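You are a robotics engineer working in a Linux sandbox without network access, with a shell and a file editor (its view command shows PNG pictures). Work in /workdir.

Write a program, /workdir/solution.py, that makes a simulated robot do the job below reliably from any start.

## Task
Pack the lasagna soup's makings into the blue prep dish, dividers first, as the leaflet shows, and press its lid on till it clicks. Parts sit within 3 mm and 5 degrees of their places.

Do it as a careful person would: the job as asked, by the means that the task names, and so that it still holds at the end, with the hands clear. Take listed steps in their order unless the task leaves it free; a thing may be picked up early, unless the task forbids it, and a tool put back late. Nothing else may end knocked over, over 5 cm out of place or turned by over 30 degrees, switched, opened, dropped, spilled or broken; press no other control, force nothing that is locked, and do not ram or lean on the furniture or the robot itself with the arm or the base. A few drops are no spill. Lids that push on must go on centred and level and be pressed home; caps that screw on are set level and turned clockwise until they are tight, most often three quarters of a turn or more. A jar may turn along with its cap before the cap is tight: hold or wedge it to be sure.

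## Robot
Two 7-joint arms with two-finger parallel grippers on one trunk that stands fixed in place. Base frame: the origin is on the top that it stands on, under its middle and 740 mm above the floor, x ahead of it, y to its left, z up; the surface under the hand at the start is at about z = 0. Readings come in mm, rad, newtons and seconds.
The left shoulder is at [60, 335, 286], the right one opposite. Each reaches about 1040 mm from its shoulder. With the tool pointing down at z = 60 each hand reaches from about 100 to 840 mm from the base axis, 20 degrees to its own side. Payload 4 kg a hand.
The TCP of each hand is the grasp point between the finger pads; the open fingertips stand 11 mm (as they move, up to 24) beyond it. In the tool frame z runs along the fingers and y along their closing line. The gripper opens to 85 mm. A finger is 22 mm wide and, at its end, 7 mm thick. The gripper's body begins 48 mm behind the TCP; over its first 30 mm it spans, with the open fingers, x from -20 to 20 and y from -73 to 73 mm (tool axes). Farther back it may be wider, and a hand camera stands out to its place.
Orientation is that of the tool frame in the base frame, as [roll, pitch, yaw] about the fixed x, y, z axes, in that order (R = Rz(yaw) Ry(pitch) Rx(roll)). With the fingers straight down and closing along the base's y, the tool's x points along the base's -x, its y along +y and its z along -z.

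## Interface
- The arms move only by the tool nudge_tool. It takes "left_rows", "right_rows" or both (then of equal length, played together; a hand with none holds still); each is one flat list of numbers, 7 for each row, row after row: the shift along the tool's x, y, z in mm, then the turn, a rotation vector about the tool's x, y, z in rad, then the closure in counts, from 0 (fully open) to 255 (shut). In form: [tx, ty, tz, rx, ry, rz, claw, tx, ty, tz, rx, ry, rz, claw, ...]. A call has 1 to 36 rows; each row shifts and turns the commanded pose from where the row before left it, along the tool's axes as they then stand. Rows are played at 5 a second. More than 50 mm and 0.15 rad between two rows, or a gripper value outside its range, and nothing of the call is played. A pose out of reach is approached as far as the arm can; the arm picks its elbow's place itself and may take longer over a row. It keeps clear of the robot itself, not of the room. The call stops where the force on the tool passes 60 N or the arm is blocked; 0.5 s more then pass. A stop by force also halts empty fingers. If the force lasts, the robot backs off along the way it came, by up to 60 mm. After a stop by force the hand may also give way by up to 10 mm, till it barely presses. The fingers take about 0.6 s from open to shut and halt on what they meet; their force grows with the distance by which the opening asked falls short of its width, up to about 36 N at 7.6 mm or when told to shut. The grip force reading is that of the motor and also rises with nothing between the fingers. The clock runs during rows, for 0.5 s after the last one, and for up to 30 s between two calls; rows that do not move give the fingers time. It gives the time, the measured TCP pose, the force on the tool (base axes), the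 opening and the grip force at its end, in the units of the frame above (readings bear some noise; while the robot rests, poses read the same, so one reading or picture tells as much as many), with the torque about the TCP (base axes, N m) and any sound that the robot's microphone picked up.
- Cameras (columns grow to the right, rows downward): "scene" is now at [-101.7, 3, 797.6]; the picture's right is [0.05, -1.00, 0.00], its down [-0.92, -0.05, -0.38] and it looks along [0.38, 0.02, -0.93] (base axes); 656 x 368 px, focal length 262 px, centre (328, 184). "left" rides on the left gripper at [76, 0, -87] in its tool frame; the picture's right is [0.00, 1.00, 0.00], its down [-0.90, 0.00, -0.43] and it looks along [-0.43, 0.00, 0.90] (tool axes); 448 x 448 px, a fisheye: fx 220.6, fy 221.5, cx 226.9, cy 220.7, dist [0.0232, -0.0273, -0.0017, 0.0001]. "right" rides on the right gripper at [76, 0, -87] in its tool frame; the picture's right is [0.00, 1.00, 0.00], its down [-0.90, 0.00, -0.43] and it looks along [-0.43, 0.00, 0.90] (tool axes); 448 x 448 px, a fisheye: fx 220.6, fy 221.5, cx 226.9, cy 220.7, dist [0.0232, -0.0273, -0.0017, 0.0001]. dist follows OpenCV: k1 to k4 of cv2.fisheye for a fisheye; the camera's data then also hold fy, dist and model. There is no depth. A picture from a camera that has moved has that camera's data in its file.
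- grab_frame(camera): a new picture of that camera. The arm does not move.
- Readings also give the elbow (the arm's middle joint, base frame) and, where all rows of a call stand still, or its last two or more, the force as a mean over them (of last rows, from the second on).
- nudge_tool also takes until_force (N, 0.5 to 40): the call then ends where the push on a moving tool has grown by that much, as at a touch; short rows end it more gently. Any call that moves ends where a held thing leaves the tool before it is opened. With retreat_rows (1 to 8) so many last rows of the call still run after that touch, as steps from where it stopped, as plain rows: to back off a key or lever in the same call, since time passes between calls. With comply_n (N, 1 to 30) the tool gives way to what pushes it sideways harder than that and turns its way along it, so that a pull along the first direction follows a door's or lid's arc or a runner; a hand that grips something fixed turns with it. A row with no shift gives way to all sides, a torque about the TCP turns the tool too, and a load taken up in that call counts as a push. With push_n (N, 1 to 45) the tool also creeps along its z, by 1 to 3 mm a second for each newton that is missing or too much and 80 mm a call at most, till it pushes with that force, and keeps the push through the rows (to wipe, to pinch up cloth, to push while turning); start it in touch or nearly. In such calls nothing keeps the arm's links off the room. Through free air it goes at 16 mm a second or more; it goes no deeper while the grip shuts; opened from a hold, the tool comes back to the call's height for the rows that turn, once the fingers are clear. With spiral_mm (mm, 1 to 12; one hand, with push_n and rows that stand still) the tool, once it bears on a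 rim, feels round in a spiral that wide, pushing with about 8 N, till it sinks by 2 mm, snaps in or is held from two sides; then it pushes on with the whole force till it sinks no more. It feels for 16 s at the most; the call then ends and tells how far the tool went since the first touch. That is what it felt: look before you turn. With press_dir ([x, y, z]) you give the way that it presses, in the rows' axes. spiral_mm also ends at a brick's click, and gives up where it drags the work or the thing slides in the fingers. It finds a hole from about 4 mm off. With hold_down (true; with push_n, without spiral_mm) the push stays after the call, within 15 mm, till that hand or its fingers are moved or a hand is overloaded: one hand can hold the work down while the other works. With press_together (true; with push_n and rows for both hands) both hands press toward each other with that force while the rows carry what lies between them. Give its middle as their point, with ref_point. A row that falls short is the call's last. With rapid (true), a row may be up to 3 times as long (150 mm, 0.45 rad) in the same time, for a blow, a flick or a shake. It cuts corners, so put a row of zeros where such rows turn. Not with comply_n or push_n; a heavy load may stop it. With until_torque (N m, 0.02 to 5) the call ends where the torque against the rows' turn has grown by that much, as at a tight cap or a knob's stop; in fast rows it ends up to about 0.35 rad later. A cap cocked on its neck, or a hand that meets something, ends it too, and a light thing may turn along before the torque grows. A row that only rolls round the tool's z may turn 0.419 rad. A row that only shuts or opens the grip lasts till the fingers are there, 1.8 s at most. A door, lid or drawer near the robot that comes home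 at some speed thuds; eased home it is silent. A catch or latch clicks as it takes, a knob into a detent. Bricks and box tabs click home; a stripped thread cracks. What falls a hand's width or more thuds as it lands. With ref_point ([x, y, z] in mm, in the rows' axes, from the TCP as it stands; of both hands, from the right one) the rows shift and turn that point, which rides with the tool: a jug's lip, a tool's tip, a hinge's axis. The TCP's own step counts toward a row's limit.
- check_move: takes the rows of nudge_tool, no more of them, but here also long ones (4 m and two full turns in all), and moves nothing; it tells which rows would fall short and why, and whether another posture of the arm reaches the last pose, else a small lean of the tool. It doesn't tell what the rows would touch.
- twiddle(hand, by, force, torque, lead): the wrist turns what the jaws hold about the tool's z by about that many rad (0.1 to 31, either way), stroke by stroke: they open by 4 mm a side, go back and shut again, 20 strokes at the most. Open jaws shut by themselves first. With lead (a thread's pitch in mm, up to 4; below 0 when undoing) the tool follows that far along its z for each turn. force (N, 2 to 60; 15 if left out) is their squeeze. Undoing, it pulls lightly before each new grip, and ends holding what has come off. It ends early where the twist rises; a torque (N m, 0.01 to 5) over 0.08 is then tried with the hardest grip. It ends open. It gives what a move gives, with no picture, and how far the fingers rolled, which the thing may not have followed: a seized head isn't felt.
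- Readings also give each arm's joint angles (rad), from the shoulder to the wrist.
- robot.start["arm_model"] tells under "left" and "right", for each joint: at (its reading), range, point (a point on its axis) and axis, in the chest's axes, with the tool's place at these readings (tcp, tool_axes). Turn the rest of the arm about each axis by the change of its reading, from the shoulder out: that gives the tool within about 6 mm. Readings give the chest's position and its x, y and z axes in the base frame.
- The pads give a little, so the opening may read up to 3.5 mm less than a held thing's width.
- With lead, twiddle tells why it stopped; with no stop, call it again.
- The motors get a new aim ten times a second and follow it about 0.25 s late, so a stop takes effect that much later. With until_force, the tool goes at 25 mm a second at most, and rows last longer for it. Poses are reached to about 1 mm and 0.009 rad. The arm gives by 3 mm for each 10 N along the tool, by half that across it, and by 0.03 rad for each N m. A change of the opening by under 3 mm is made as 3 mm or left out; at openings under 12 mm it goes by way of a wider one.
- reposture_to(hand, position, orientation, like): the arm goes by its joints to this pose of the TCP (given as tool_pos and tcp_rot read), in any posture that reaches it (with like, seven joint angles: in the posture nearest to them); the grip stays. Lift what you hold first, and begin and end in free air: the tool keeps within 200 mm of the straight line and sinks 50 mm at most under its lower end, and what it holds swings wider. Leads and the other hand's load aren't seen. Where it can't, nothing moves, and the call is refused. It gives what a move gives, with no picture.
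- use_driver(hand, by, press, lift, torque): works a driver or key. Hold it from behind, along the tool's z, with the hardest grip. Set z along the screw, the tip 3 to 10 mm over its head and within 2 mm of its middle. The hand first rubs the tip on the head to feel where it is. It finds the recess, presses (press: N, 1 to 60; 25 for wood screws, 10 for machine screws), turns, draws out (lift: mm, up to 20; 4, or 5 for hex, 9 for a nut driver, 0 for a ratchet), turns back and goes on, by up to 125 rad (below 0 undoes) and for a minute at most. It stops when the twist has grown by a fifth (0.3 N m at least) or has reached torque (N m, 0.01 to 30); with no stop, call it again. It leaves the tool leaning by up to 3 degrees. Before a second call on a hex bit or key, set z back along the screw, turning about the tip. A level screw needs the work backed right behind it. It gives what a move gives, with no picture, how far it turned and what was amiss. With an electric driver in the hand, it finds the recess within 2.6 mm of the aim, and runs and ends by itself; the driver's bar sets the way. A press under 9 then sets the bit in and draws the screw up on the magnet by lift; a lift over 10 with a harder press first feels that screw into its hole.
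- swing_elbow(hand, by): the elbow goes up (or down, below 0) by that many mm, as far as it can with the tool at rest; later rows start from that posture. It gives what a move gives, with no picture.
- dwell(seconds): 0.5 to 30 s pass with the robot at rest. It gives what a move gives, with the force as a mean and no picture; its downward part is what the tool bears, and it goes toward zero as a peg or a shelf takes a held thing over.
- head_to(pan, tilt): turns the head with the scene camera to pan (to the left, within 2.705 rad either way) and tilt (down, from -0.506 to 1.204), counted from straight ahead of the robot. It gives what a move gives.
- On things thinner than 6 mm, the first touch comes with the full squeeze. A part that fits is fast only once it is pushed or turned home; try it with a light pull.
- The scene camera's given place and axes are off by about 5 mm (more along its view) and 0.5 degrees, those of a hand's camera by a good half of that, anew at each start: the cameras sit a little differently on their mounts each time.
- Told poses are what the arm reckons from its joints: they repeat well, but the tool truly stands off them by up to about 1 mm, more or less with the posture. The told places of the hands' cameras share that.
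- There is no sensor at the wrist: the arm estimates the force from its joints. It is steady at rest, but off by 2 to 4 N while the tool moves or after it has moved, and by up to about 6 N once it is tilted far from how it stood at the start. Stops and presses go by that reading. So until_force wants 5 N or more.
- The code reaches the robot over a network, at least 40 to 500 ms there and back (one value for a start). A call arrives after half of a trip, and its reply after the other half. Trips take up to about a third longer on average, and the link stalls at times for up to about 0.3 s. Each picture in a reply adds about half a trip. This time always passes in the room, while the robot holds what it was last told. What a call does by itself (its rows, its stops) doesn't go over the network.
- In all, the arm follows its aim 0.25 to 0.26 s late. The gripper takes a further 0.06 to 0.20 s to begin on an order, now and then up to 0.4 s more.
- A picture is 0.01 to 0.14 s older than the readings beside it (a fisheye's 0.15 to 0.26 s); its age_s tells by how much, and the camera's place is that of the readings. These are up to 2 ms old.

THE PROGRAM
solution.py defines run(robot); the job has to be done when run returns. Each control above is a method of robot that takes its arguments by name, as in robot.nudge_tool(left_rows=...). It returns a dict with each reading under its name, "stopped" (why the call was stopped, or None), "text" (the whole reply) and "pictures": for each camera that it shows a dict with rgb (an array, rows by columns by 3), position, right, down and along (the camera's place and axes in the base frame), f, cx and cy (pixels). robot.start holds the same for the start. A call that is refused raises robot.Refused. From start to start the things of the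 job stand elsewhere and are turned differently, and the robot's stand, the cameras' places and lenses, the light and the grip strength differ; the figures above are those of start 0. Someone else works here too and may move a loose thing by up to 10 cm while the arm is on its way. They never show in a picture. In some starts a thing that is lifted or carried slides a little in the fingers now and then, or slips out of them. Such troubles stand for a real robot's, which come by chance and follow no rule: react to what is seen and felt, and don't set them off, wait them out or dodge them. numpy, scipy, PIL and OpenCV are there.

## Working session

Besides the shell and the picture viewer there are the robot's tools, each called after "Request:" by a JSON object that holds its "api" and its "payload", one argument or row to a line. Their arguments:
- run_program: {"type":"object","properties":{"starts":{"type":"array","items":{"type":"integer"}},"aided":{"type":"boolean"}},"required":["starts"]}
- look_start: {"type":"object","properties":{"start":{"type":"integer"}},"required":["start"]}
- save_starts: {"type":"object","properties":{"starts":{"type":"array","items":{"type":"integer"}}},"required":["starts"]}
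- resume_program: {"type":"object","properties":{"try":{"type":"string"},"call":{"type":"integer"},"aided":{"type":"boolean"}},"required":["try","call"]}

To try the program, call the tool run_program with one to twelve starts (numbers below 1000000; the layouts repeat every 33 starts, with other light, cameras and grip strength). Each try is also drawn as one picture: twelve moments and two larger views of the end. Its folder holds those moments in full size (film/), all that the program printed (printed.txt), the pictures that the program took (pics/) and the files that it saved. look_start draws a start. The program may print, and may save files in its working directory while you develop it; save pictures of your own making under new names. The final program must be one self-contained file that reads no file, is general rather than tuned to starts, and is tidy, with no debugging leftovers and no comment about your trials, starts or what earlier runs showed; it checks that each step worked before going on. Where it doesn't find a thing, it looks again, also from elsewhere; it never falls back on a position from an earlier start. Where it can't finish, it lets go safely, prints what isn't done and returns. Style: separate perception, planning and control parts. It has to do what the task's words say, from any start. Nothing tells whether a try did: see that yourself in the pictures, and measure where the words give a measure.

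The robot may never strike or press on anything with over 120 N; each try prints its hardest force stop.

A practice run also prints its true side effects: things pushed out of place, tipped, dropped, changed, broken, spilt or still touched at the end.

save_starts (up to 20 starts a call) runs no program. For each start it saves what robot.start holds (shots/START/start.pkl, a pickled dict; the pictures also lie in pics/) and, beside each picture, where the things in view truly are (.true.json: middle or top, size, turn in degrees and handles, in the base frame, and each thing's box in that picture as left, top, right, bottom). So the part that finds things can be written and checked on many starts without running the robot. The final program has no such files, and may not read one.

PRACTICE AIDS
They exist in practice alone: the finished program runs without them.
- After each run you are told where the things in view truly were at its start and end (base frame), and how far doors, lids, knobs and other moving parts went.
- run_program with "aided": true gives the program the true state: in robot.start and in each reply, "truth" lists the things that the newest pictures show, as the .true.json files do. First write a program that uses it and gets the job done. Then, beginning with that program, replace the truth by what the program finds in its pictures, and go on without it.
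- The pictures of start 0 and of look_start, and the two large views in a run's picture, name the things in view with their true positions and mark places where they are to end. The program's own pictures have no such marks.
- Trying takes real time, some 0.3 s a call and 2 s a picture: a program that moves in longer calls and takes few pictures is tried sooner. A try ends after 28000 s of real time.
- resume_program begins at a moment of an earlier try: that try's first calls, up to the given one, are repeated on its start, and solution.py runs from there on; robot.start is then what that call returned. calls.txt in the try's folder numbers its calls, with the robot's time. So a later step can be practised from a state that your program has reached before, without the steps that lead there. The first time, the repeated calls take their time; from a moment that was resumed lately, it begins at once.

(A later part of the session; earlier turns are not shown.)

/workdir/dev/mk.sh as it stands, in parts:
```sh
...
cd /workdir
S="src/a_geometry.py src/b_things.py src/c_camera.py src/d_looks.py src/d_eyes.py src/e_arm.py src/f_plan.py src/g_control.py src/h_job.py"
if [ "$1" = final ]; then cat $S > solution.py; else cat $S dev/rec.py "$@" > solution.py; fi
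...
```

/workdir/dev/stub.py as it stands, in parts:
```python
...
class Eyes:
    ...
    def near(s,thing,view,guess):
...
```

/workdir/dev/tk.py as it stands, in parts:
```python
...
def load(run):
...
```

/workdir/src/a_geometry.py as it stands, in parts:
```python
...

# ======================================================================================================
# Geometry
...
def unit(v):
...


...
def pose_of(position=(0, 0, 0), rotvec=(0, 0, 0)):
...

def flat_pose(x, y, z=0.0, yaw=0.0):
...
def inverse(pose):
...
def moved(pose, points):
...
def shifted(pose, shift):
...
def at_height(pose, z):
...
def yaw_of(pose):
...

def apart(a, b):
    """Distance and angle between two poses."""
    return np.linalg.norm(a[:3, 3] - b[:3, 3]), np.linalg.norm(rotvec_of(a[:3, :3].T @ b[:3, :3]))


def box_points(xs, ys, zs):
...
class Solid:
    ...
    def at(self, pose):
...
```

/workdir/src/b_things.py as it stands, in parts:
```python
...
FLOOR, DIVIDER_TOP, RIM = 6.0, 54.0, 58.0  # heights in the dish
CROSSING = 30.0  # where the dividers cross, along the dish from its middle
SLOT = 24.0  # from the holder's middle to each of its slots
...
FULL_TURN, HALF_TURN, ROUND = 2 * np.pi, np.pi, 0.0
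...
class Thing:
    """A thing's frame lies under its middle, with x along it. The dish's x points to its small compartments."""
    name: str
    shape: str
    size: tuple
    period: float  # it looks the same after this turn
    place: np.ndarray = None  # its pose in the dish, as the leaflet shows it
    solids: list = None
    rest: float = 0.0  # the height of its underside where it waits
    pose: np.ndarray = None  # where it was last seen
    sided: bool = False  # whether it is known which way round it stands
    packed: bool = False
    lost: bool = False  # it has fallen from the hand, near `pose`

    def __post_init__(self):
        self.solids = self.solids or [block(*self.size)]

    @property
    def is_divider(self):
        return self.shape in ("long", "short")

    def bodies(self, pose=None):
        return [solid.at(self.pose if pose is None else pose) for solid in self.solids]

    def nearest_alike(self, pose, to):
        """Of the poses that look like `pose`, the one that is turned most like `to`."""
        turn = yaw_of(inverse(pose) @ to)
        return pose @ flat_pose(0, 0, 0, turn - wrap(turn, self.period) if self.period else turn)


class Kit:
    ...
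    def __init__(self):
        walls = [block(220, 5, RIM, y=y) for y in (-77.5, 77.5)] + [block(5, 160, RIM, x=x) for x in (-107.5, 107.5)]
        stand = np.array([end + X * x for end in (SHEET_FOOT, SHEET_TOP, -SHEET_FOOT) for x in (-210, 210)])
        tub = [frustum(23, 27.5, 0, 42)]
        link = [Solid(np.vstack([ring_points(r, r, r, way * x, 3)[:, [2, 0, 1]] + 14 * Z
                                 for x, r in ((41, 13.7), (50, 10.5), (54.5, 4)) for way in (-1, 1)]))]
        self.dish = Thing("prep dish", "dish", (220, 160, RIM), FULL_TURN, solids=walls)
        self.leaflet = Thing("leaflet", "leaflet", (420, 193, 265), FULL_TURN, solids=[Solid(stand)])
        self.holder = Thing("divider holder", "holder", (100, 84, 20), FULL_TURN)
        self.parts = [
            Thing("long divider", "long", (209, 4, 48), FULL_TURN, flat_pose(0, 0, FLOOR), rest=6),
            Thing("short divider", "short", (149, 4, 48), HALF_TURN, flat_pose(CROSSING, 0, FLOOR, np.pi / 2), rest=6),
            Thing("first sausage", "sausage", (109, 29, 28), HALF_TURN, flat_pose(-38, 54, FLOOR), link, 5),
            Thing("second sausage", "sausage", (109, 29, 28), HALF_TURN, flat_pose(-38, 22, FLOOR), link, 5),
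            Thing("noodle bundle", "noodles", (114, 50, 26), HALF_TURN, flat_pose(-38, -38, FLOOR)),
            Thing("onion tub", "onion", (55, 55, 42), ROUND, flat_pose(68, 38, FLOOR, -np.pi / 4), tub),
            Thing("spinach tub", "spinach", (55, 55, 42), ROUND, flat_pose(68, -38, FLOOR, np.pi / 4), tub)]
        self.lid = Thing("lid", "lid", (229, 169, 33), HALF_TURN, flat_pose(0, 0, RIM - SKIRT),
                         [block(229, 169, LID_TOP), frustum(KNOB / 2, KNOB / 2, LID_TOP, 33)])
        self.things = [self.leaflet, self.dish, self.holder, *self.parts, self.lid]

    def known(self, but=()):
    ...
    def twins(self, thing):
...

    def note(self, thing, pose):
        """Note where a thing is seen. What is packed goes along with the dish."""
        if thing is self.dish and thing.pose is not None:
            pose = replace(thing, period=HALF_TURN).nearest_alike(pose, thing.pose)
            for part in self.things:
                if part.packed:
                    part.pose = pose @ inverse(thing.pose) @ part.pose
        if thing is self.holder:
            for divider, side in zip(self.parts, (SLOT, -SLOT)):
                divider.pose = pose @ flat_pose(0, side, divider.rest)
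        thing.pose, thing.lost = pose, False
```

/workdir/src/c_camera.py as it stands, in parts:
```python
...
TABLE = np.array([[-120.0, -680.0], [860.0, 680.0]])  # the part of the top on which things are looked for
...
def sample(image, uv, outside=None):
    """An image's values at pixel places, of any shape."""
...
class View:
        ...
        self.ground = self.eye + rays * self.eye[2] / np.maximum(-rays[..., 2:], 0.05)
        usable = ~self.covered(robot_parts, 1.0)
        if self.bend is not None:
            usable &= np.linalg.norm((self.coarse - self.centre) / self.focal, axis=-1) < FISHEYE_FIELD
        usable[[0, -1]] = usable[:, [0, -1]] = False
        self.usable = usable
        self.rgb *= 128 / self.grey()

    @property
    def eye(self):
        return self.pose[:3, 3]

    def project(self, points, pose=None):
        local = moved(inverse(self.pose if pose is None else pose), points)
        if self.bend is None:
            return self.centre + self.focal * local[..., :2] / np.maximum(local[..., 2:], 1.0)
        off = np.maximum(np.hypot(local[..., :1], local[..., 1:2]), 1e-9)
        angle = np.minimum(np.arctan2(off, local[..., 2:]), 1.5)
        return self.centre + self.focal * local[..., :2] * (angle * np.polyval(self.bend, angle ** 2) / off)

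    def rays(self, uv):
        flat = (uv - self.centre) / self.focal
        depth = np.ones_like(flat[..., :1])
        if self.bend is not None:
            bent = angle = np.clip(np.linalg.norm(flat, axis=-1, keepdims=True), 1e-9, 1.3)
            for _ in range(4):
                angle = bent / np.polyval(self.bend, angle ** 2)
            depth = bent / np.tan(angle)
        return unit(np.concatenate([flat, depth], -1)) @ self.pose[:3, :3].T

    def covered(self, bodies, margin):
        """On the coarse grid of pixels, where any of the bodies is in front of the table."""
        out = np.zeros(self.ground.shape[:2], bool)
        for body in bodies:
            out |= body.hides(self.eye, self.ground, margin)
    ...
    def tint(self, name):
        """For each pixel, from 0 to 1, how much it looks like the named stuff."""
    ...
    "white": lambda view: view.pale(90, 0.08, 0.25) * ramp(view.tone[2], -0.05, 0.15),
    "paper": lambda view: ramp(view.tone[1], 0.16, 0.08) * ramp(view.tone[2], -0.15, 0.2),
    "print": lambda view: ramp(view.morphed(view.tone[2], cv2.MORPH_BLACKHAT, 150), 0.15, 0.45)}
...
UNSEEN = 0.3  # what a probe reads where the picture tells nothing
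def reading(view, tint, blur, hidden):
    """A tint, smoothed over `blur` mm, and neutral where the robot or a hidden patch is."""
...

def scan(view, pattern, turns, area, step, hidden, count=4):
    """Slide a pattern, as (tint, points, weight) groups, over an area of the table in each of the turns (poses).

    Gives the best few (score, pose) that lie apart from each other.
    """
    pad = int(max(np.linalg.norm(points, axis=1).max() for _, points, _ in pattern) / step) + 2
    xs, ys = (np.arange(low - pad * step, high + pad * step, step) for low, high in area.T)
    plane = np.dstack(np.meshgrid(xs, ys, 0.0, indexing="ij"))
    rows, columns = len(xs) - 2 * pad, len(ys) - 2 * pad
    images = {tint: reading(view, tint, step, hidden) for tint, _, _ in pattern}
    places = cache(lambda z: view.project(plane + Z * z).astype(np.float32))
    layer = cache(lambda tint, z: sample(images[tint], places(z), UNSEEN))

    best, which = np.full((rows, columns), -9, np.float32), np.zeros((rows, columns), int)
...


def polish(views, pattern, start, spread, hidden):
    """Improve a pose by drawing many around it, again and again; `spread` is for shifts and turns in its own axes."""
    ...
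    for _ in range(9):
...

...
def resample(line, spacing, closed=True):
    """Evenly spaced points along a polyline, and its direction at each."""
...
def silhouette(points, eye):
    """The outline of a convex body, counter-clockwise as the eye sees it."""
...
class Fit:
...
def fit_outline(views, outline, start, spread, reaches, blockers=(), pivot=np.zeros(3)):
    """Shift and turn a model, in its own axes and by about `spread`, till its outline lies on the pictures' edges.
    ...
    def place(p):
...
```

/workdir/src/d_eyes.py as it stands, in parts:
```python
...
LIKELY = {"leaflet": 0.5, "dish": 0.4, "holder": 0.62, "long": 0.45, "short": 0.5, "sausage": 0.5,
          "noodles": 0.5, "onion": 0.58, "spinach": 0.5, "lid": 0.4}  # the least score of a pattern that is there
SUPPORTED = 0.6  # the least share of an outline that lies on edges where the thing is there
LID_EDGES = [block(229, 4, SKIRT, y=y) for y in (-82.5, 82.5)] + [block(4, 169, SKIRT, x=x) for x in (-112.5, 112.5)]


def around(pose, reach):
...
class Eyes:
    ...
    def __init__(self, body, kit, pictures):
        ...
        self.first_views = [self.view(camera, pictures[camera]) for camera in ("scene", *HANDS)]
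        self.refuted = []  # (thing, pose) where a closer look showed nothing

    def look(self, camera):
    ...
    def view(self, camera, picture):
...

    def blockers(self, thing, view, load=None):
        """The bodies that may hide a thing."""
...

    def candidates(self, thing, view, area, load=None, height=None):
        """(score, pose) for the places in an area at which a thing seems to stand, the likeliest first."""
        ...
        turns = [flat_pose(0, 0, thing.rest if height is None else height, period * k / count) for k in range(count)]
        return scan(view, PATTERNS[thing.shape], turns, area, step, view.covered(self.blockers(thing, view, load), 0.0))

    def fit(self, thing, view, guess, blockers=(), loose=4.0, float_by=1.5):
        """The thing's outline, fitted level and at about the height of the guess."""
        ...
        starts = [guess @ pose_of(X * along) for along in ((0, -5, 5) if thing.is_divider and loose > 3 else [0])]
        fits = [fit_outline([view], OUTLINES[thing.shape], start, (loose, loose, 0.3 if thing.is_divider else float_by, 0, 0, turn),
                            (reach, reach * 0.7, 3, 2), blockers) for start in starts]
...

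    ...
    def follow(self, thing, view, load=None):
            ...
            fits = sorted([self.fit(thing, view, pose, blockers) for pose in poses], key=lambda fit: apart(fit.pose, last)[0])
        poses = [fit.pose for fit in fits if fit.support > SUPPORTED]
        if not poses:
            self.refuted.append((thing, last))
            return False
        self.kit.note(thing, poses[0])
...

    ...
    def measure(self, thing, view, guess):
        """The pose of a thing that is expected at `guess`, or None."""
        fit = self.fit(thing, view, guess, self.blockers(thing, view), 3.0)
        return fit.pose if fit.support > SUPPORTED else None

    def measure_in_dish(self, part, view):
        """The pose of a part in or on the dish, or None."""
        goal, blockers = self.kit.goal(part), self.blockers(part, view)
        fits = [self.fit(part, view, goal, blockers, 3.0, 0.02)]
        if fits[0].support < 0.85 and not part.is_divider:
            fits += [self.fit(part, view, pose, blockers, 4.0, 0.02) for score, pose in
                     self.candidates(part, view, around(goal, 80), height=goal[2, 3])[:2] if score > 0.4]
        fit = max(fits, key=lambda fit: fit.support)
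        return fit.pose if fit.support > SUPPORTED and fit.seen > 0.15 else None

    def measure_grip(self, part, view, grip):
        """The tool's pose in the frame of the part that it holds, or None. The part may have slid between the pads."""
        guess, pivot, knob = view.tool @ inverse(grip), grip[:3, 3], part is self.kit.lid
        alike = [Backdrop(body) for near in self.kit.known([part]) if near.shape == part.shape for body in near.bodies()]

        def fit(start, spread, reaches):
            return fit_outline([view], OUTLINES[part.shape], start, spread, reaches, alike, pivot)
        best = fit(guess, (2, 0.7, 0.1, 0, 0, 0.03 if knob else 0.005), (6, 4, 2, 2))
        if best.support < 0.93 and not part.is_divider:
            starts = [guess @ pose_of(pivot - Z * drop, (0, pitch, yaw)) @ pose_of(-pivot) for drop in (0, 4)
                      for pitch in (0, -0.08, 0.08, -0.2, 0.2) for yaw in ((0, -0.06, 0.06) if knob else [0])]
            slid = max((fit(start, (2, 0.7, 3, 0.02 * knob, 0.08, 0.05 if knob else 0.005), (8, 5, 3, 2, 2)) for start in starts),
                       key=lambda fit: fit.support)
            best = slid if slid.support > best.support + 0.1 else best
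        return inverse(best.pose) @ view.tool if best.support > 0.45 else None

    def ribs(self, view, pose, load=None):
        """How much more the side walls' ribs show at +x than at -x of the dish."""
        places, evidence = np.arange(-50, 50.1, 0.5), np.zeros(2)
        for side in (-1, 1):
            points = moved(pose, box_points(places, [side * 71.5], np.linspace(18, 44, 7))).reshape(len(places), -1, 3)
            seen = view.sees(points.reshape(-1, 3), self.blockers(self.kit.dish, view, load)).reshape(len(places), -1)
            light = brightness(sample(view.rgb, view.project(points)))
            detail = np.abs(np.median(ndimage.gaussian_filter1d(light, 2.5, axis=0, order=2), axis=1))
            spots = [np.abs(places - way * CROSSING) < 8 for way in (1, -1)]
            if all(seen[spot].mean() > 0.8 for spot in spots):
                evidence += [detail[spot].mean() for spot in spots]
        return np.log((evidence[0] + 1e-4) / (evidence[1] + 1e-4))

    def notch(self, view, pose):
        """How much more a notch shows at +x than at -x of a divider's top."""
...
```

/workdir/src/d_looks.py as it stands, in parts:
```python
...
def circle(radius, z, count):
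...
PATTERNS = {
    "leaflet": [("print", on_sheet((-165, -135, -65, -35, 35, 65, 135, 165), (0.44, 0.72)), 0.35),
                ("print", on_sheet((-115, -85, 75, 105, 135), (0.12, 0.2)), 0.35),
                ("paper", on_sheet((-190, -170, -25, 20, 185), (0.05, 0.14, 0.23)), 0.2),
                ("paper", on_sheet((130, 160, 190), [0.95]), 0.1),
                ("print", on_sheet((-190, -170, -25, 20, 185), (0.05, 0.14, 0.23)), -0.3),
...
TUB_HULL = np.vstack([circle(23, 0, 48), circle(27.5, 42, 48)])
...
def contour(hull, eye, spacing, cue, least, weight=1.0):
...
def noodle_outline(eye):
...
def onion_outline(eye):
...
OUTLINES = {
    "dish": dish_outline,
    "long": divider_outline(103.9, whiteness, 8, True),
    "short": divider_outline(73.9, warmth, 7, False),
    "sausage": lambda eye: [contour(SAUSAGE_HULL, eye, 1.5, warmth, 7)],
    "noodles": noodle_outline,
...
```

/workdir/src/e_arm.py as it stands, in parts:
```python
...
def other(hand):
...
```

View /workdir/view/a.png

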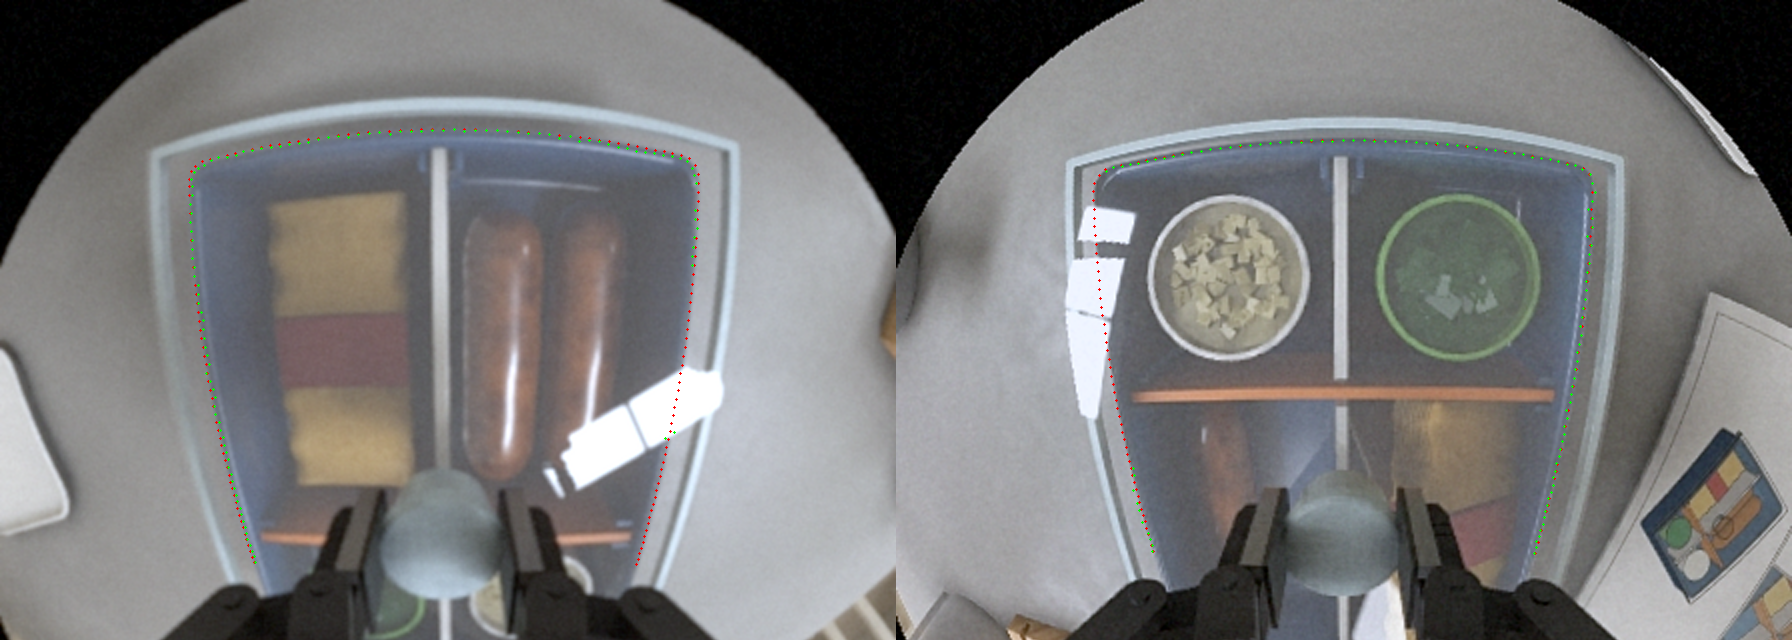

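```bash
cd /workdir; cp -r src src_old2; python - <<'E'
import re
def sub(f,a,b):
    s=open(f).read(); assert s.count(a)==1,(f,a,s.count(a)); open(f,'w').write(s.replace(a,b))
def cut(f,a,b,new=''):
    s=open(f).read(); i=s.index(a); j=s.index(b,i) if b else len(s); open(f,'w').write(s[:i]+new+s[j:])
f='src/a_geometry.py'
sub(f,'''def apart(a, b):''','''def tilt_of(pose):
    return np.arccos(np.clip(pose[2, 2], -1, 1))


def apart(a, b):''')

f='src/b_things.py'
sub(f,'''    lost: bool = False  # it has fallen from the hand, near `pose`
''','''    lost: bool = False  # it is somewhere near `pose`, any way up
    first_pose: np.ndarray = None
''')
sub(f,'''    def bodies(self, pose=None):
        return [solid.at(self.pose if pose is None else pose) for solid in self.solids]
''','''    @property
    def middle(self):
        return pose_of(Z * self.size[2] / 2)

    @property
    def corners(self):
        return np.vstack([solid.points for solid in self.solids])

    def bodies(self, pose=None):
        return [solid.at(self.pose if pose is None else pose) for solid in self.solids]

    def spun(self, pose, rotvec):
        return pose @ self.middle @ pose_of(rotvec=rotvec) @ inverse(self.middle)

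    def righted(self, pose):
        """Of the poses that look like `pose`, the most upright one, with its y as level as can be."""
        axis, count = (Z, 360) if self.period == ROUND else (X, {"sausage": 360, "noodles": 2}.get(self.shape, 1))
        return max((self.spun(pose, axis * FULL_TURN * k / count) for k in range(count)), key=lambda p: p[2, 2] - abs(p[2, 1]))
''')
sub(f,'''    def note(self, thing, pose):''','''    def in_dish(self, part):
        """Where a part's middle is in the dish's frame; None if it is not in or over the dish."""
        middle = (inverse(self.dish.pose) @ part.pose @ part.middle)[:3, 3]
        return middle if (np.abs(middle[:2]) < np.array(self.dish.size[:2]) / 2).all() else None

    def lies_well(self, part):
        """Whether a part stands upright, as it does when it waits or is packed."""
        return tilt_of(part.pose) < 1e-3 and part.pose[2, 3] < FLOOR + 1

    def in_own_compartment(self, part):
        middle = self.in_dish(part)
        return middle is not None and self.lies_well(part) and not part.is_divider \\
            and ((middle[:2] - [CROSSING, 0]) * (part.place[:2, 3] - [CROSSING, 0]) > 0).all()

    def rest_on(self, part, pose):
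        """Note a part that was found lying anyhow. Where it is about upright on a known level, it is taken to be on it."""
        part.pose, part.lost = pose, False
        levels = [FLOOR] if self.in_dish(part) is not None else [0.0] + [PLATE] * (part.shape == "sausage") + [FLOOR] * part.is_divider
        height = (pose @ part.middle)[2, 3] - part.size[2] / 2
        level = min(levels, key=lambda level: abs(level - height))
        if abs(level - height) < 4 and tilt_of(pose) * max(part.size) < 8:
            part.pose, part.rest = flat_pose(*(pose @ part.middle)[:2, 3], level, yaw_of(pose)), level

    def note(self, thing, pose):''')
sub(f,'''        thing.pose, thing.lost = pose, False''','''        thing.pose, thing.lost = pose, False
        thing.first_pose = pose if thing.first_pose is None else thing.first_pose''')
sub(f,'''CROSSING = 30.0 ''','''PLATE = 5.0  # the height at which the sausages wait
CROSSING = 30.0 ''')
s=open(f).read().replace('FLOOR), link, 5)','FLOOR), link, PLATE)').replace('rest=6)','rest=FLOOR)'); open(f,'w').write(s)

f='src/c_camera.py'
cut(f,'def polish(','# =======')
sub(f,'def scan(view, pattern, turns, area, step, hidden, count=4):','def scan(views, pattern, turns, area, step, hidden, count=4):')
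sub(f,'''    Gives the best few (score, pose) that lie apart from each other.''','''    `hidden` masks a part of each view. Gives the best few (score, pose) that lie apart from each other.''')
sub(f,'''    images = {tint: reading(view, tint, step, hidden) for tint, _, _ in pattern}
    places = cache(lambda z: view.project(plane + Z * z).astype(np.float32))
    layer = cache(lambda tint, z: sample(images[tint], places(z), UNSEEN))
''','''    images = cache(lambda tint: [reading(view, tint, step, mask) for view, mask in zip(views, hidden)])
    places = cache(lambda z: [view.project(plane + Z * z).astype(np.float32) for view in views])
    layer = cache(lambda tint, z: np.mean([sample(image, uv, UNSEEN) for image, uv in zip(images(tint), places(z))], 0))
''')
sub(f,'''pad = int(max(np.linalg.norm(points, axis=1).max() for _, points, _ in pattern) / step) + 2''','''pad = int(max(np.linalg.norm(points, axis=1).max() for _, points, _ in pattern) / step) + 2''')

f='src/d_looks.py'
s=open(f).read()
s+='''
IN_DISH_OUTLINES = {**OUTLINES, "spinach": lambda eye: onion_outline(eye)[:1]}


def attitudes(rolls, pitches):
    return [pose_of(rotvec=Y * pitch) @ pose_of(rotvec=X * roll) for roll in rolls for pitch in pitches]


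def tub_bulk(tint):
    return [(tint, np.vstack([circle(14, z, 6) for z in (8, 21, 34)]), 1.0)]


def divider_bulk(tint, half):
    return [(tint, box_points(np.linspace(5 - half, half - 5, 12), [0], (7, 24, 41)), 1.0)]


def loose_onion_outline(eye):
    return [contour(TUB_HULL, eye, 2, whiteness, 6)] + onion_outline(eye)[1:] * (eye[2] > 90)


QUARTER = np.linspace(0, np.pi / 2, 4)
ATTITUDES = {  # how a thing that has fallen may lie; the first few are the ways on a bare table
    "long": attitudes(QUARTER[[3, 0, 1, 2]], [0]) + attitudes(QUARTER, (-0.2, 0.2)),
    "short": attitudes(QUARTER[[3, 0, 1, 2]], [0]) + attitudes(QUARTER, (-0.3, 0.3)),
    "sausage": attitudes([0], (0, 0.6, 0.3, 0.9, 1.25)),
    "noodles": attitudes(QUARTER[[0, 3, 1, 2]], [0]) + attitudes(QUARTER, (-0.45, 0.45)),
    "onion": attitudes([0], (0, 1.46, np.pi, 0.5, 1.0, 2.0, 2.6)),
    "spinach": attitudes([0], (0, 1.46, np.pi, 0.5, 1.0, 2.0, 2.6)),
    "lid": attitudes([0], (0, 0.15, 0.3)) + attitudes((0.18, 0.36), (0, -0.18, 0.18))}
BULKS = {  # the tints inside of a thing
    "long": divider_bulk("white", 104),
    "short": divider_bulk("orange", 74),
    "sausage": [("brown", box_points(np.linspace(-46, 46, 9), (-7, 0, 7), [14]), 1.0)],
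    "noodles": [("yellow", box_points((-50, -38, -26, 26, 38, 50), (-18, 0, 18), (7, 19)), 0.8),
                ("red", box_points([0], (-18, 0, 18), (7, 19)), 0.2)],
    "onion": tub_bulk("pale straw"),
    "spinach": tub_bulk("green")}
LOOSE_OUTLINES = {**OUTLINES, "onion": loose_onion_outline, "noodles": lambda eye: noodle_outline(eye)[:1]}


def loose_pattern(thing, attitude):
    """A pattern for a thing in some attitude: its tints inside of it, and the main one nowhere in a ring around it."""
    if thing.shape not in BULKS:
        return [(tint, moved(attitude, points), weight) for tint, points, weight in PATTERNS[thing.shape]]
    ring, directions = resample(silhouette(moved(attitude, thing.corners), 2000 * Z), max(thing.size) / 10)
    return [(tint, moved(attitude, points), weight) for tint, points, weight in BULKS[thing.shape]] \\
        + [(BULKS[thing.shape][0][0], ring + 9 * unit(np.cross(directions, Z)), -0.8)]
'''
open(f,'w').write(s)
sub('src/c_camera.py','''    "paper":''','''    "pale straw": lambda view: np.maximum(view.tint("white"), view.tint("straw")),
    "paper":''')

f='src/d_eyes.py'
sub(f,'''        self.refuted = []  # (thing, pose) where a closer look showed nothing
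''','')
sub(f,"return scan(view, PATTERNS[thing.shape], turns, area, step, view.covered(self.blockers(thing, view, load), 0.0))","return scan([view], PATTERNS[thing.shape], turns, area, step, [view.covered(self.blockers(thing, load), 0.0)])")
sub(f,"def blockers(self, thing, view, load=None):","def blockers(self, thing, load=None):")
s=open(f).read()
s=s.replace('self.blockers(thing, view, load)','self.blockers(thing, load)').replace('self.blockers(thing, view)','self.blockers(thing)').replace('self.blockers(part, view)','self.blockers(part)').replace('self.blockers(self.kit.dish, view, load)','self.blockers(self.kit.dish)').replace('def ribs(self, view, pose, load=None)','def ribs(self, view, pose)')
open(f,'w').write(s)
sub(f,"def fit(self, thing, view, guess, blockers=(), loose=4.0, float_by=1.5):","def fit(self, thing, view, guess, blockers=(), loose=4.0, float_by=1.5, outlines=OUTLINES):")
sub(f,"fits = [fit_outline([view], OUTLINES[thing.shape], start, (loose","fits = [fit_outline([view], outlines[thing.shape], start, (loose")
sub(f,'''            taken = [pose for doubt, pose in self.refuted if doubt.shape == thing.shape] \\
                + [twin.pose for twin in kit.twins(thing) if twin.pose is not None and (twin in found or twin not in things)]''','''            taken = [twin.pose for twin in kit.twins(thing) if twin in found]''')
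sub(f,'''        poses = [fit.pose for fit in fits if fit.support > SUPPORTED]
        if not poses:
            self.refuted.append((thing, last))
            return False''','''        poses = [fit.pose for fit in fits if fit.support > (GLIMPSED if load and load.part is self.kit.lid else SUPPORTED)]
        if not poses:
            return False''')
sub(f,'''SUPPORTED = 0.6  # the least share of an outline that lies on edges where the thing is there
''','''SUPPORTED = 0.6  # the least share of an outline that lies on edges where the thing is there
GLIMPSED = 0.45  # the same in the dish's shade, behind the lid or in a hand
''')
cut(f,'    def measure_in_dish(','    def measure_grip(','''    def measure_in_dish(self, part, view):
        """The pose of a part that lies flat at or near its place, or None."""
        goal, blockers = self.kit.goal(part), self.blockers(part)
        starts = [] if part.is_divider else [
            pose for score, pose in self.candidates(part, view, around(goal, 45), height=goal[2, 3])[:2] if score > 0.25]
        fits = [self.fit(part, view, start, blockers, 3.0, 0.02, IN_DISH_OUTLINES) for start in (goal, *starts)]
        fit = max(fits, key=lambda fit: fit.support + 0.05 * (fit is fits[0]))
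        return fit.pose if fit.support > GLIMPSED and fit.seen > 0.15 else None

    def loose_candidates(self, part, views, area, step, attitudes, lifts):
        """(score, pose) for a part in each of the attitudes, with its lowest point at one of the lifts; the likeliest first."""
        alike = [near for near in self.kit.known([part]) if near.shape == part.shape and not near.lost]
        hidden = [view.covered([body for near in alike for body in near.bodies()], 0.0) for view in views]
        count, options = int(FULL_TURN * max(part.size) / step / 3.2), []
        for attitude in attitudes:
            attitude = attitude @ inverse(part.middle)
            attitude = shifted(attitude, -Z * moved(attitude, part.corners)[:, 2].min())
            turns = [flat_pose(0, 0, lift, FULL_TURN * k / count) for lift in lifts for k in range(count)]
            options += [(score, pose @ attitude) for score, pose in scan(views, loose_pattern(part, attitude), turns, area, step, hidden)]
        return sorted(options, key=lambda option: -option[0])

    def suspects(self, thing, view):
        """Places on the table at which a thing may be, the likeliest first."""
        options = [(score / LIKELY[thing.shape], pose) for score, pose in self.candidates(thing, view, TABLE)]
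        if thing is not self.kit.dish:
            options += [(score / 0.35, pose @ thing.middle) for score, pose in
                        self.loose_candidates(thing, [view], TABLE, 6, ATTITUDES[thing.shape][:3], [6.0])]
        return [at_height(pose, 0) for score, pose in sorted(options, key=lambda option: -option[0]) if score > 0.8]

    def locate(self, part, views, spot):
        """The pose of a part that lies near a spot, any way up and on anything, going by views from several sides; or None."""
        options = self.loose_candidates(part, views, around(spot, 50), 4, ATTITUDES[part.shape], (3.0, 18.0, 36.0, 54.0))
        fits = [(score, self.fit_freely(part, views, pose)) for score, pose in options[:8] if score > 0.15]
        alike = [near for near in self.kit.known([part]) if near.shape == part.shape and not near.lost]
        fits = [(fit.support + 0.3 * score, fit.pose) for score, fit in fits if fit.support > GLIMPSED + 0.05 and fit.seen > 0.3
                and all(apart(fit.pose @ part.middle, near.pose @ near.middle)[0] > 15 for near in alike)]
        if not fits:
            return None
        pose = max(fits, key=lambda fit: fit[0])[1]
        return self.notch_side(part, views, pose) if part.is_divider else part.righted(pose)

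    def fit_freely(self, part, views, guess):
        turn = np.array([0.0 if part.shape == "sausage" else 0.3, 0.2, 0.15 if part.period else 0.0])
        return fit_outline(views, LOOSE_OUTLINES[part.shape], guess, (6, 6, 6, *turn), (10, 8, 6, 4, 3, 2, 2),
                           self.blockers(part), part.middle[:3, 3])

    def notch_side(self, divider, views, pose):
        """Of the four ways round for a divider's outline, the one that has its notch where the pictures show it."""
        along, heights, cue = (CROSSING, (32, 37, 42), whiteness) if divider.shape == "long" else (0.0, (6, 11, 16), warmth)
        points = box_points((along - 9, along, along + 9), [0], heights)

        def evidence(way):
            shown = np.array([cue(sample(view.rgb, view.project(moved(way, points)))).reshape(3, -1).mean(1) for view in views])
            return (np.minimum(shown[:, 0], shown[:, 2]) - shown[:, 1]).mean() + 6 * way[2, 2]
        return max((divider.spun(pose, np.pi * axis) for axis in (0 * X, X, Y, Z)), key=evidence)

''')
sub(f,"if best.support > 0.45 else None","if best.support > GLIMPSED else None")
E
```

```text
(no output)
```

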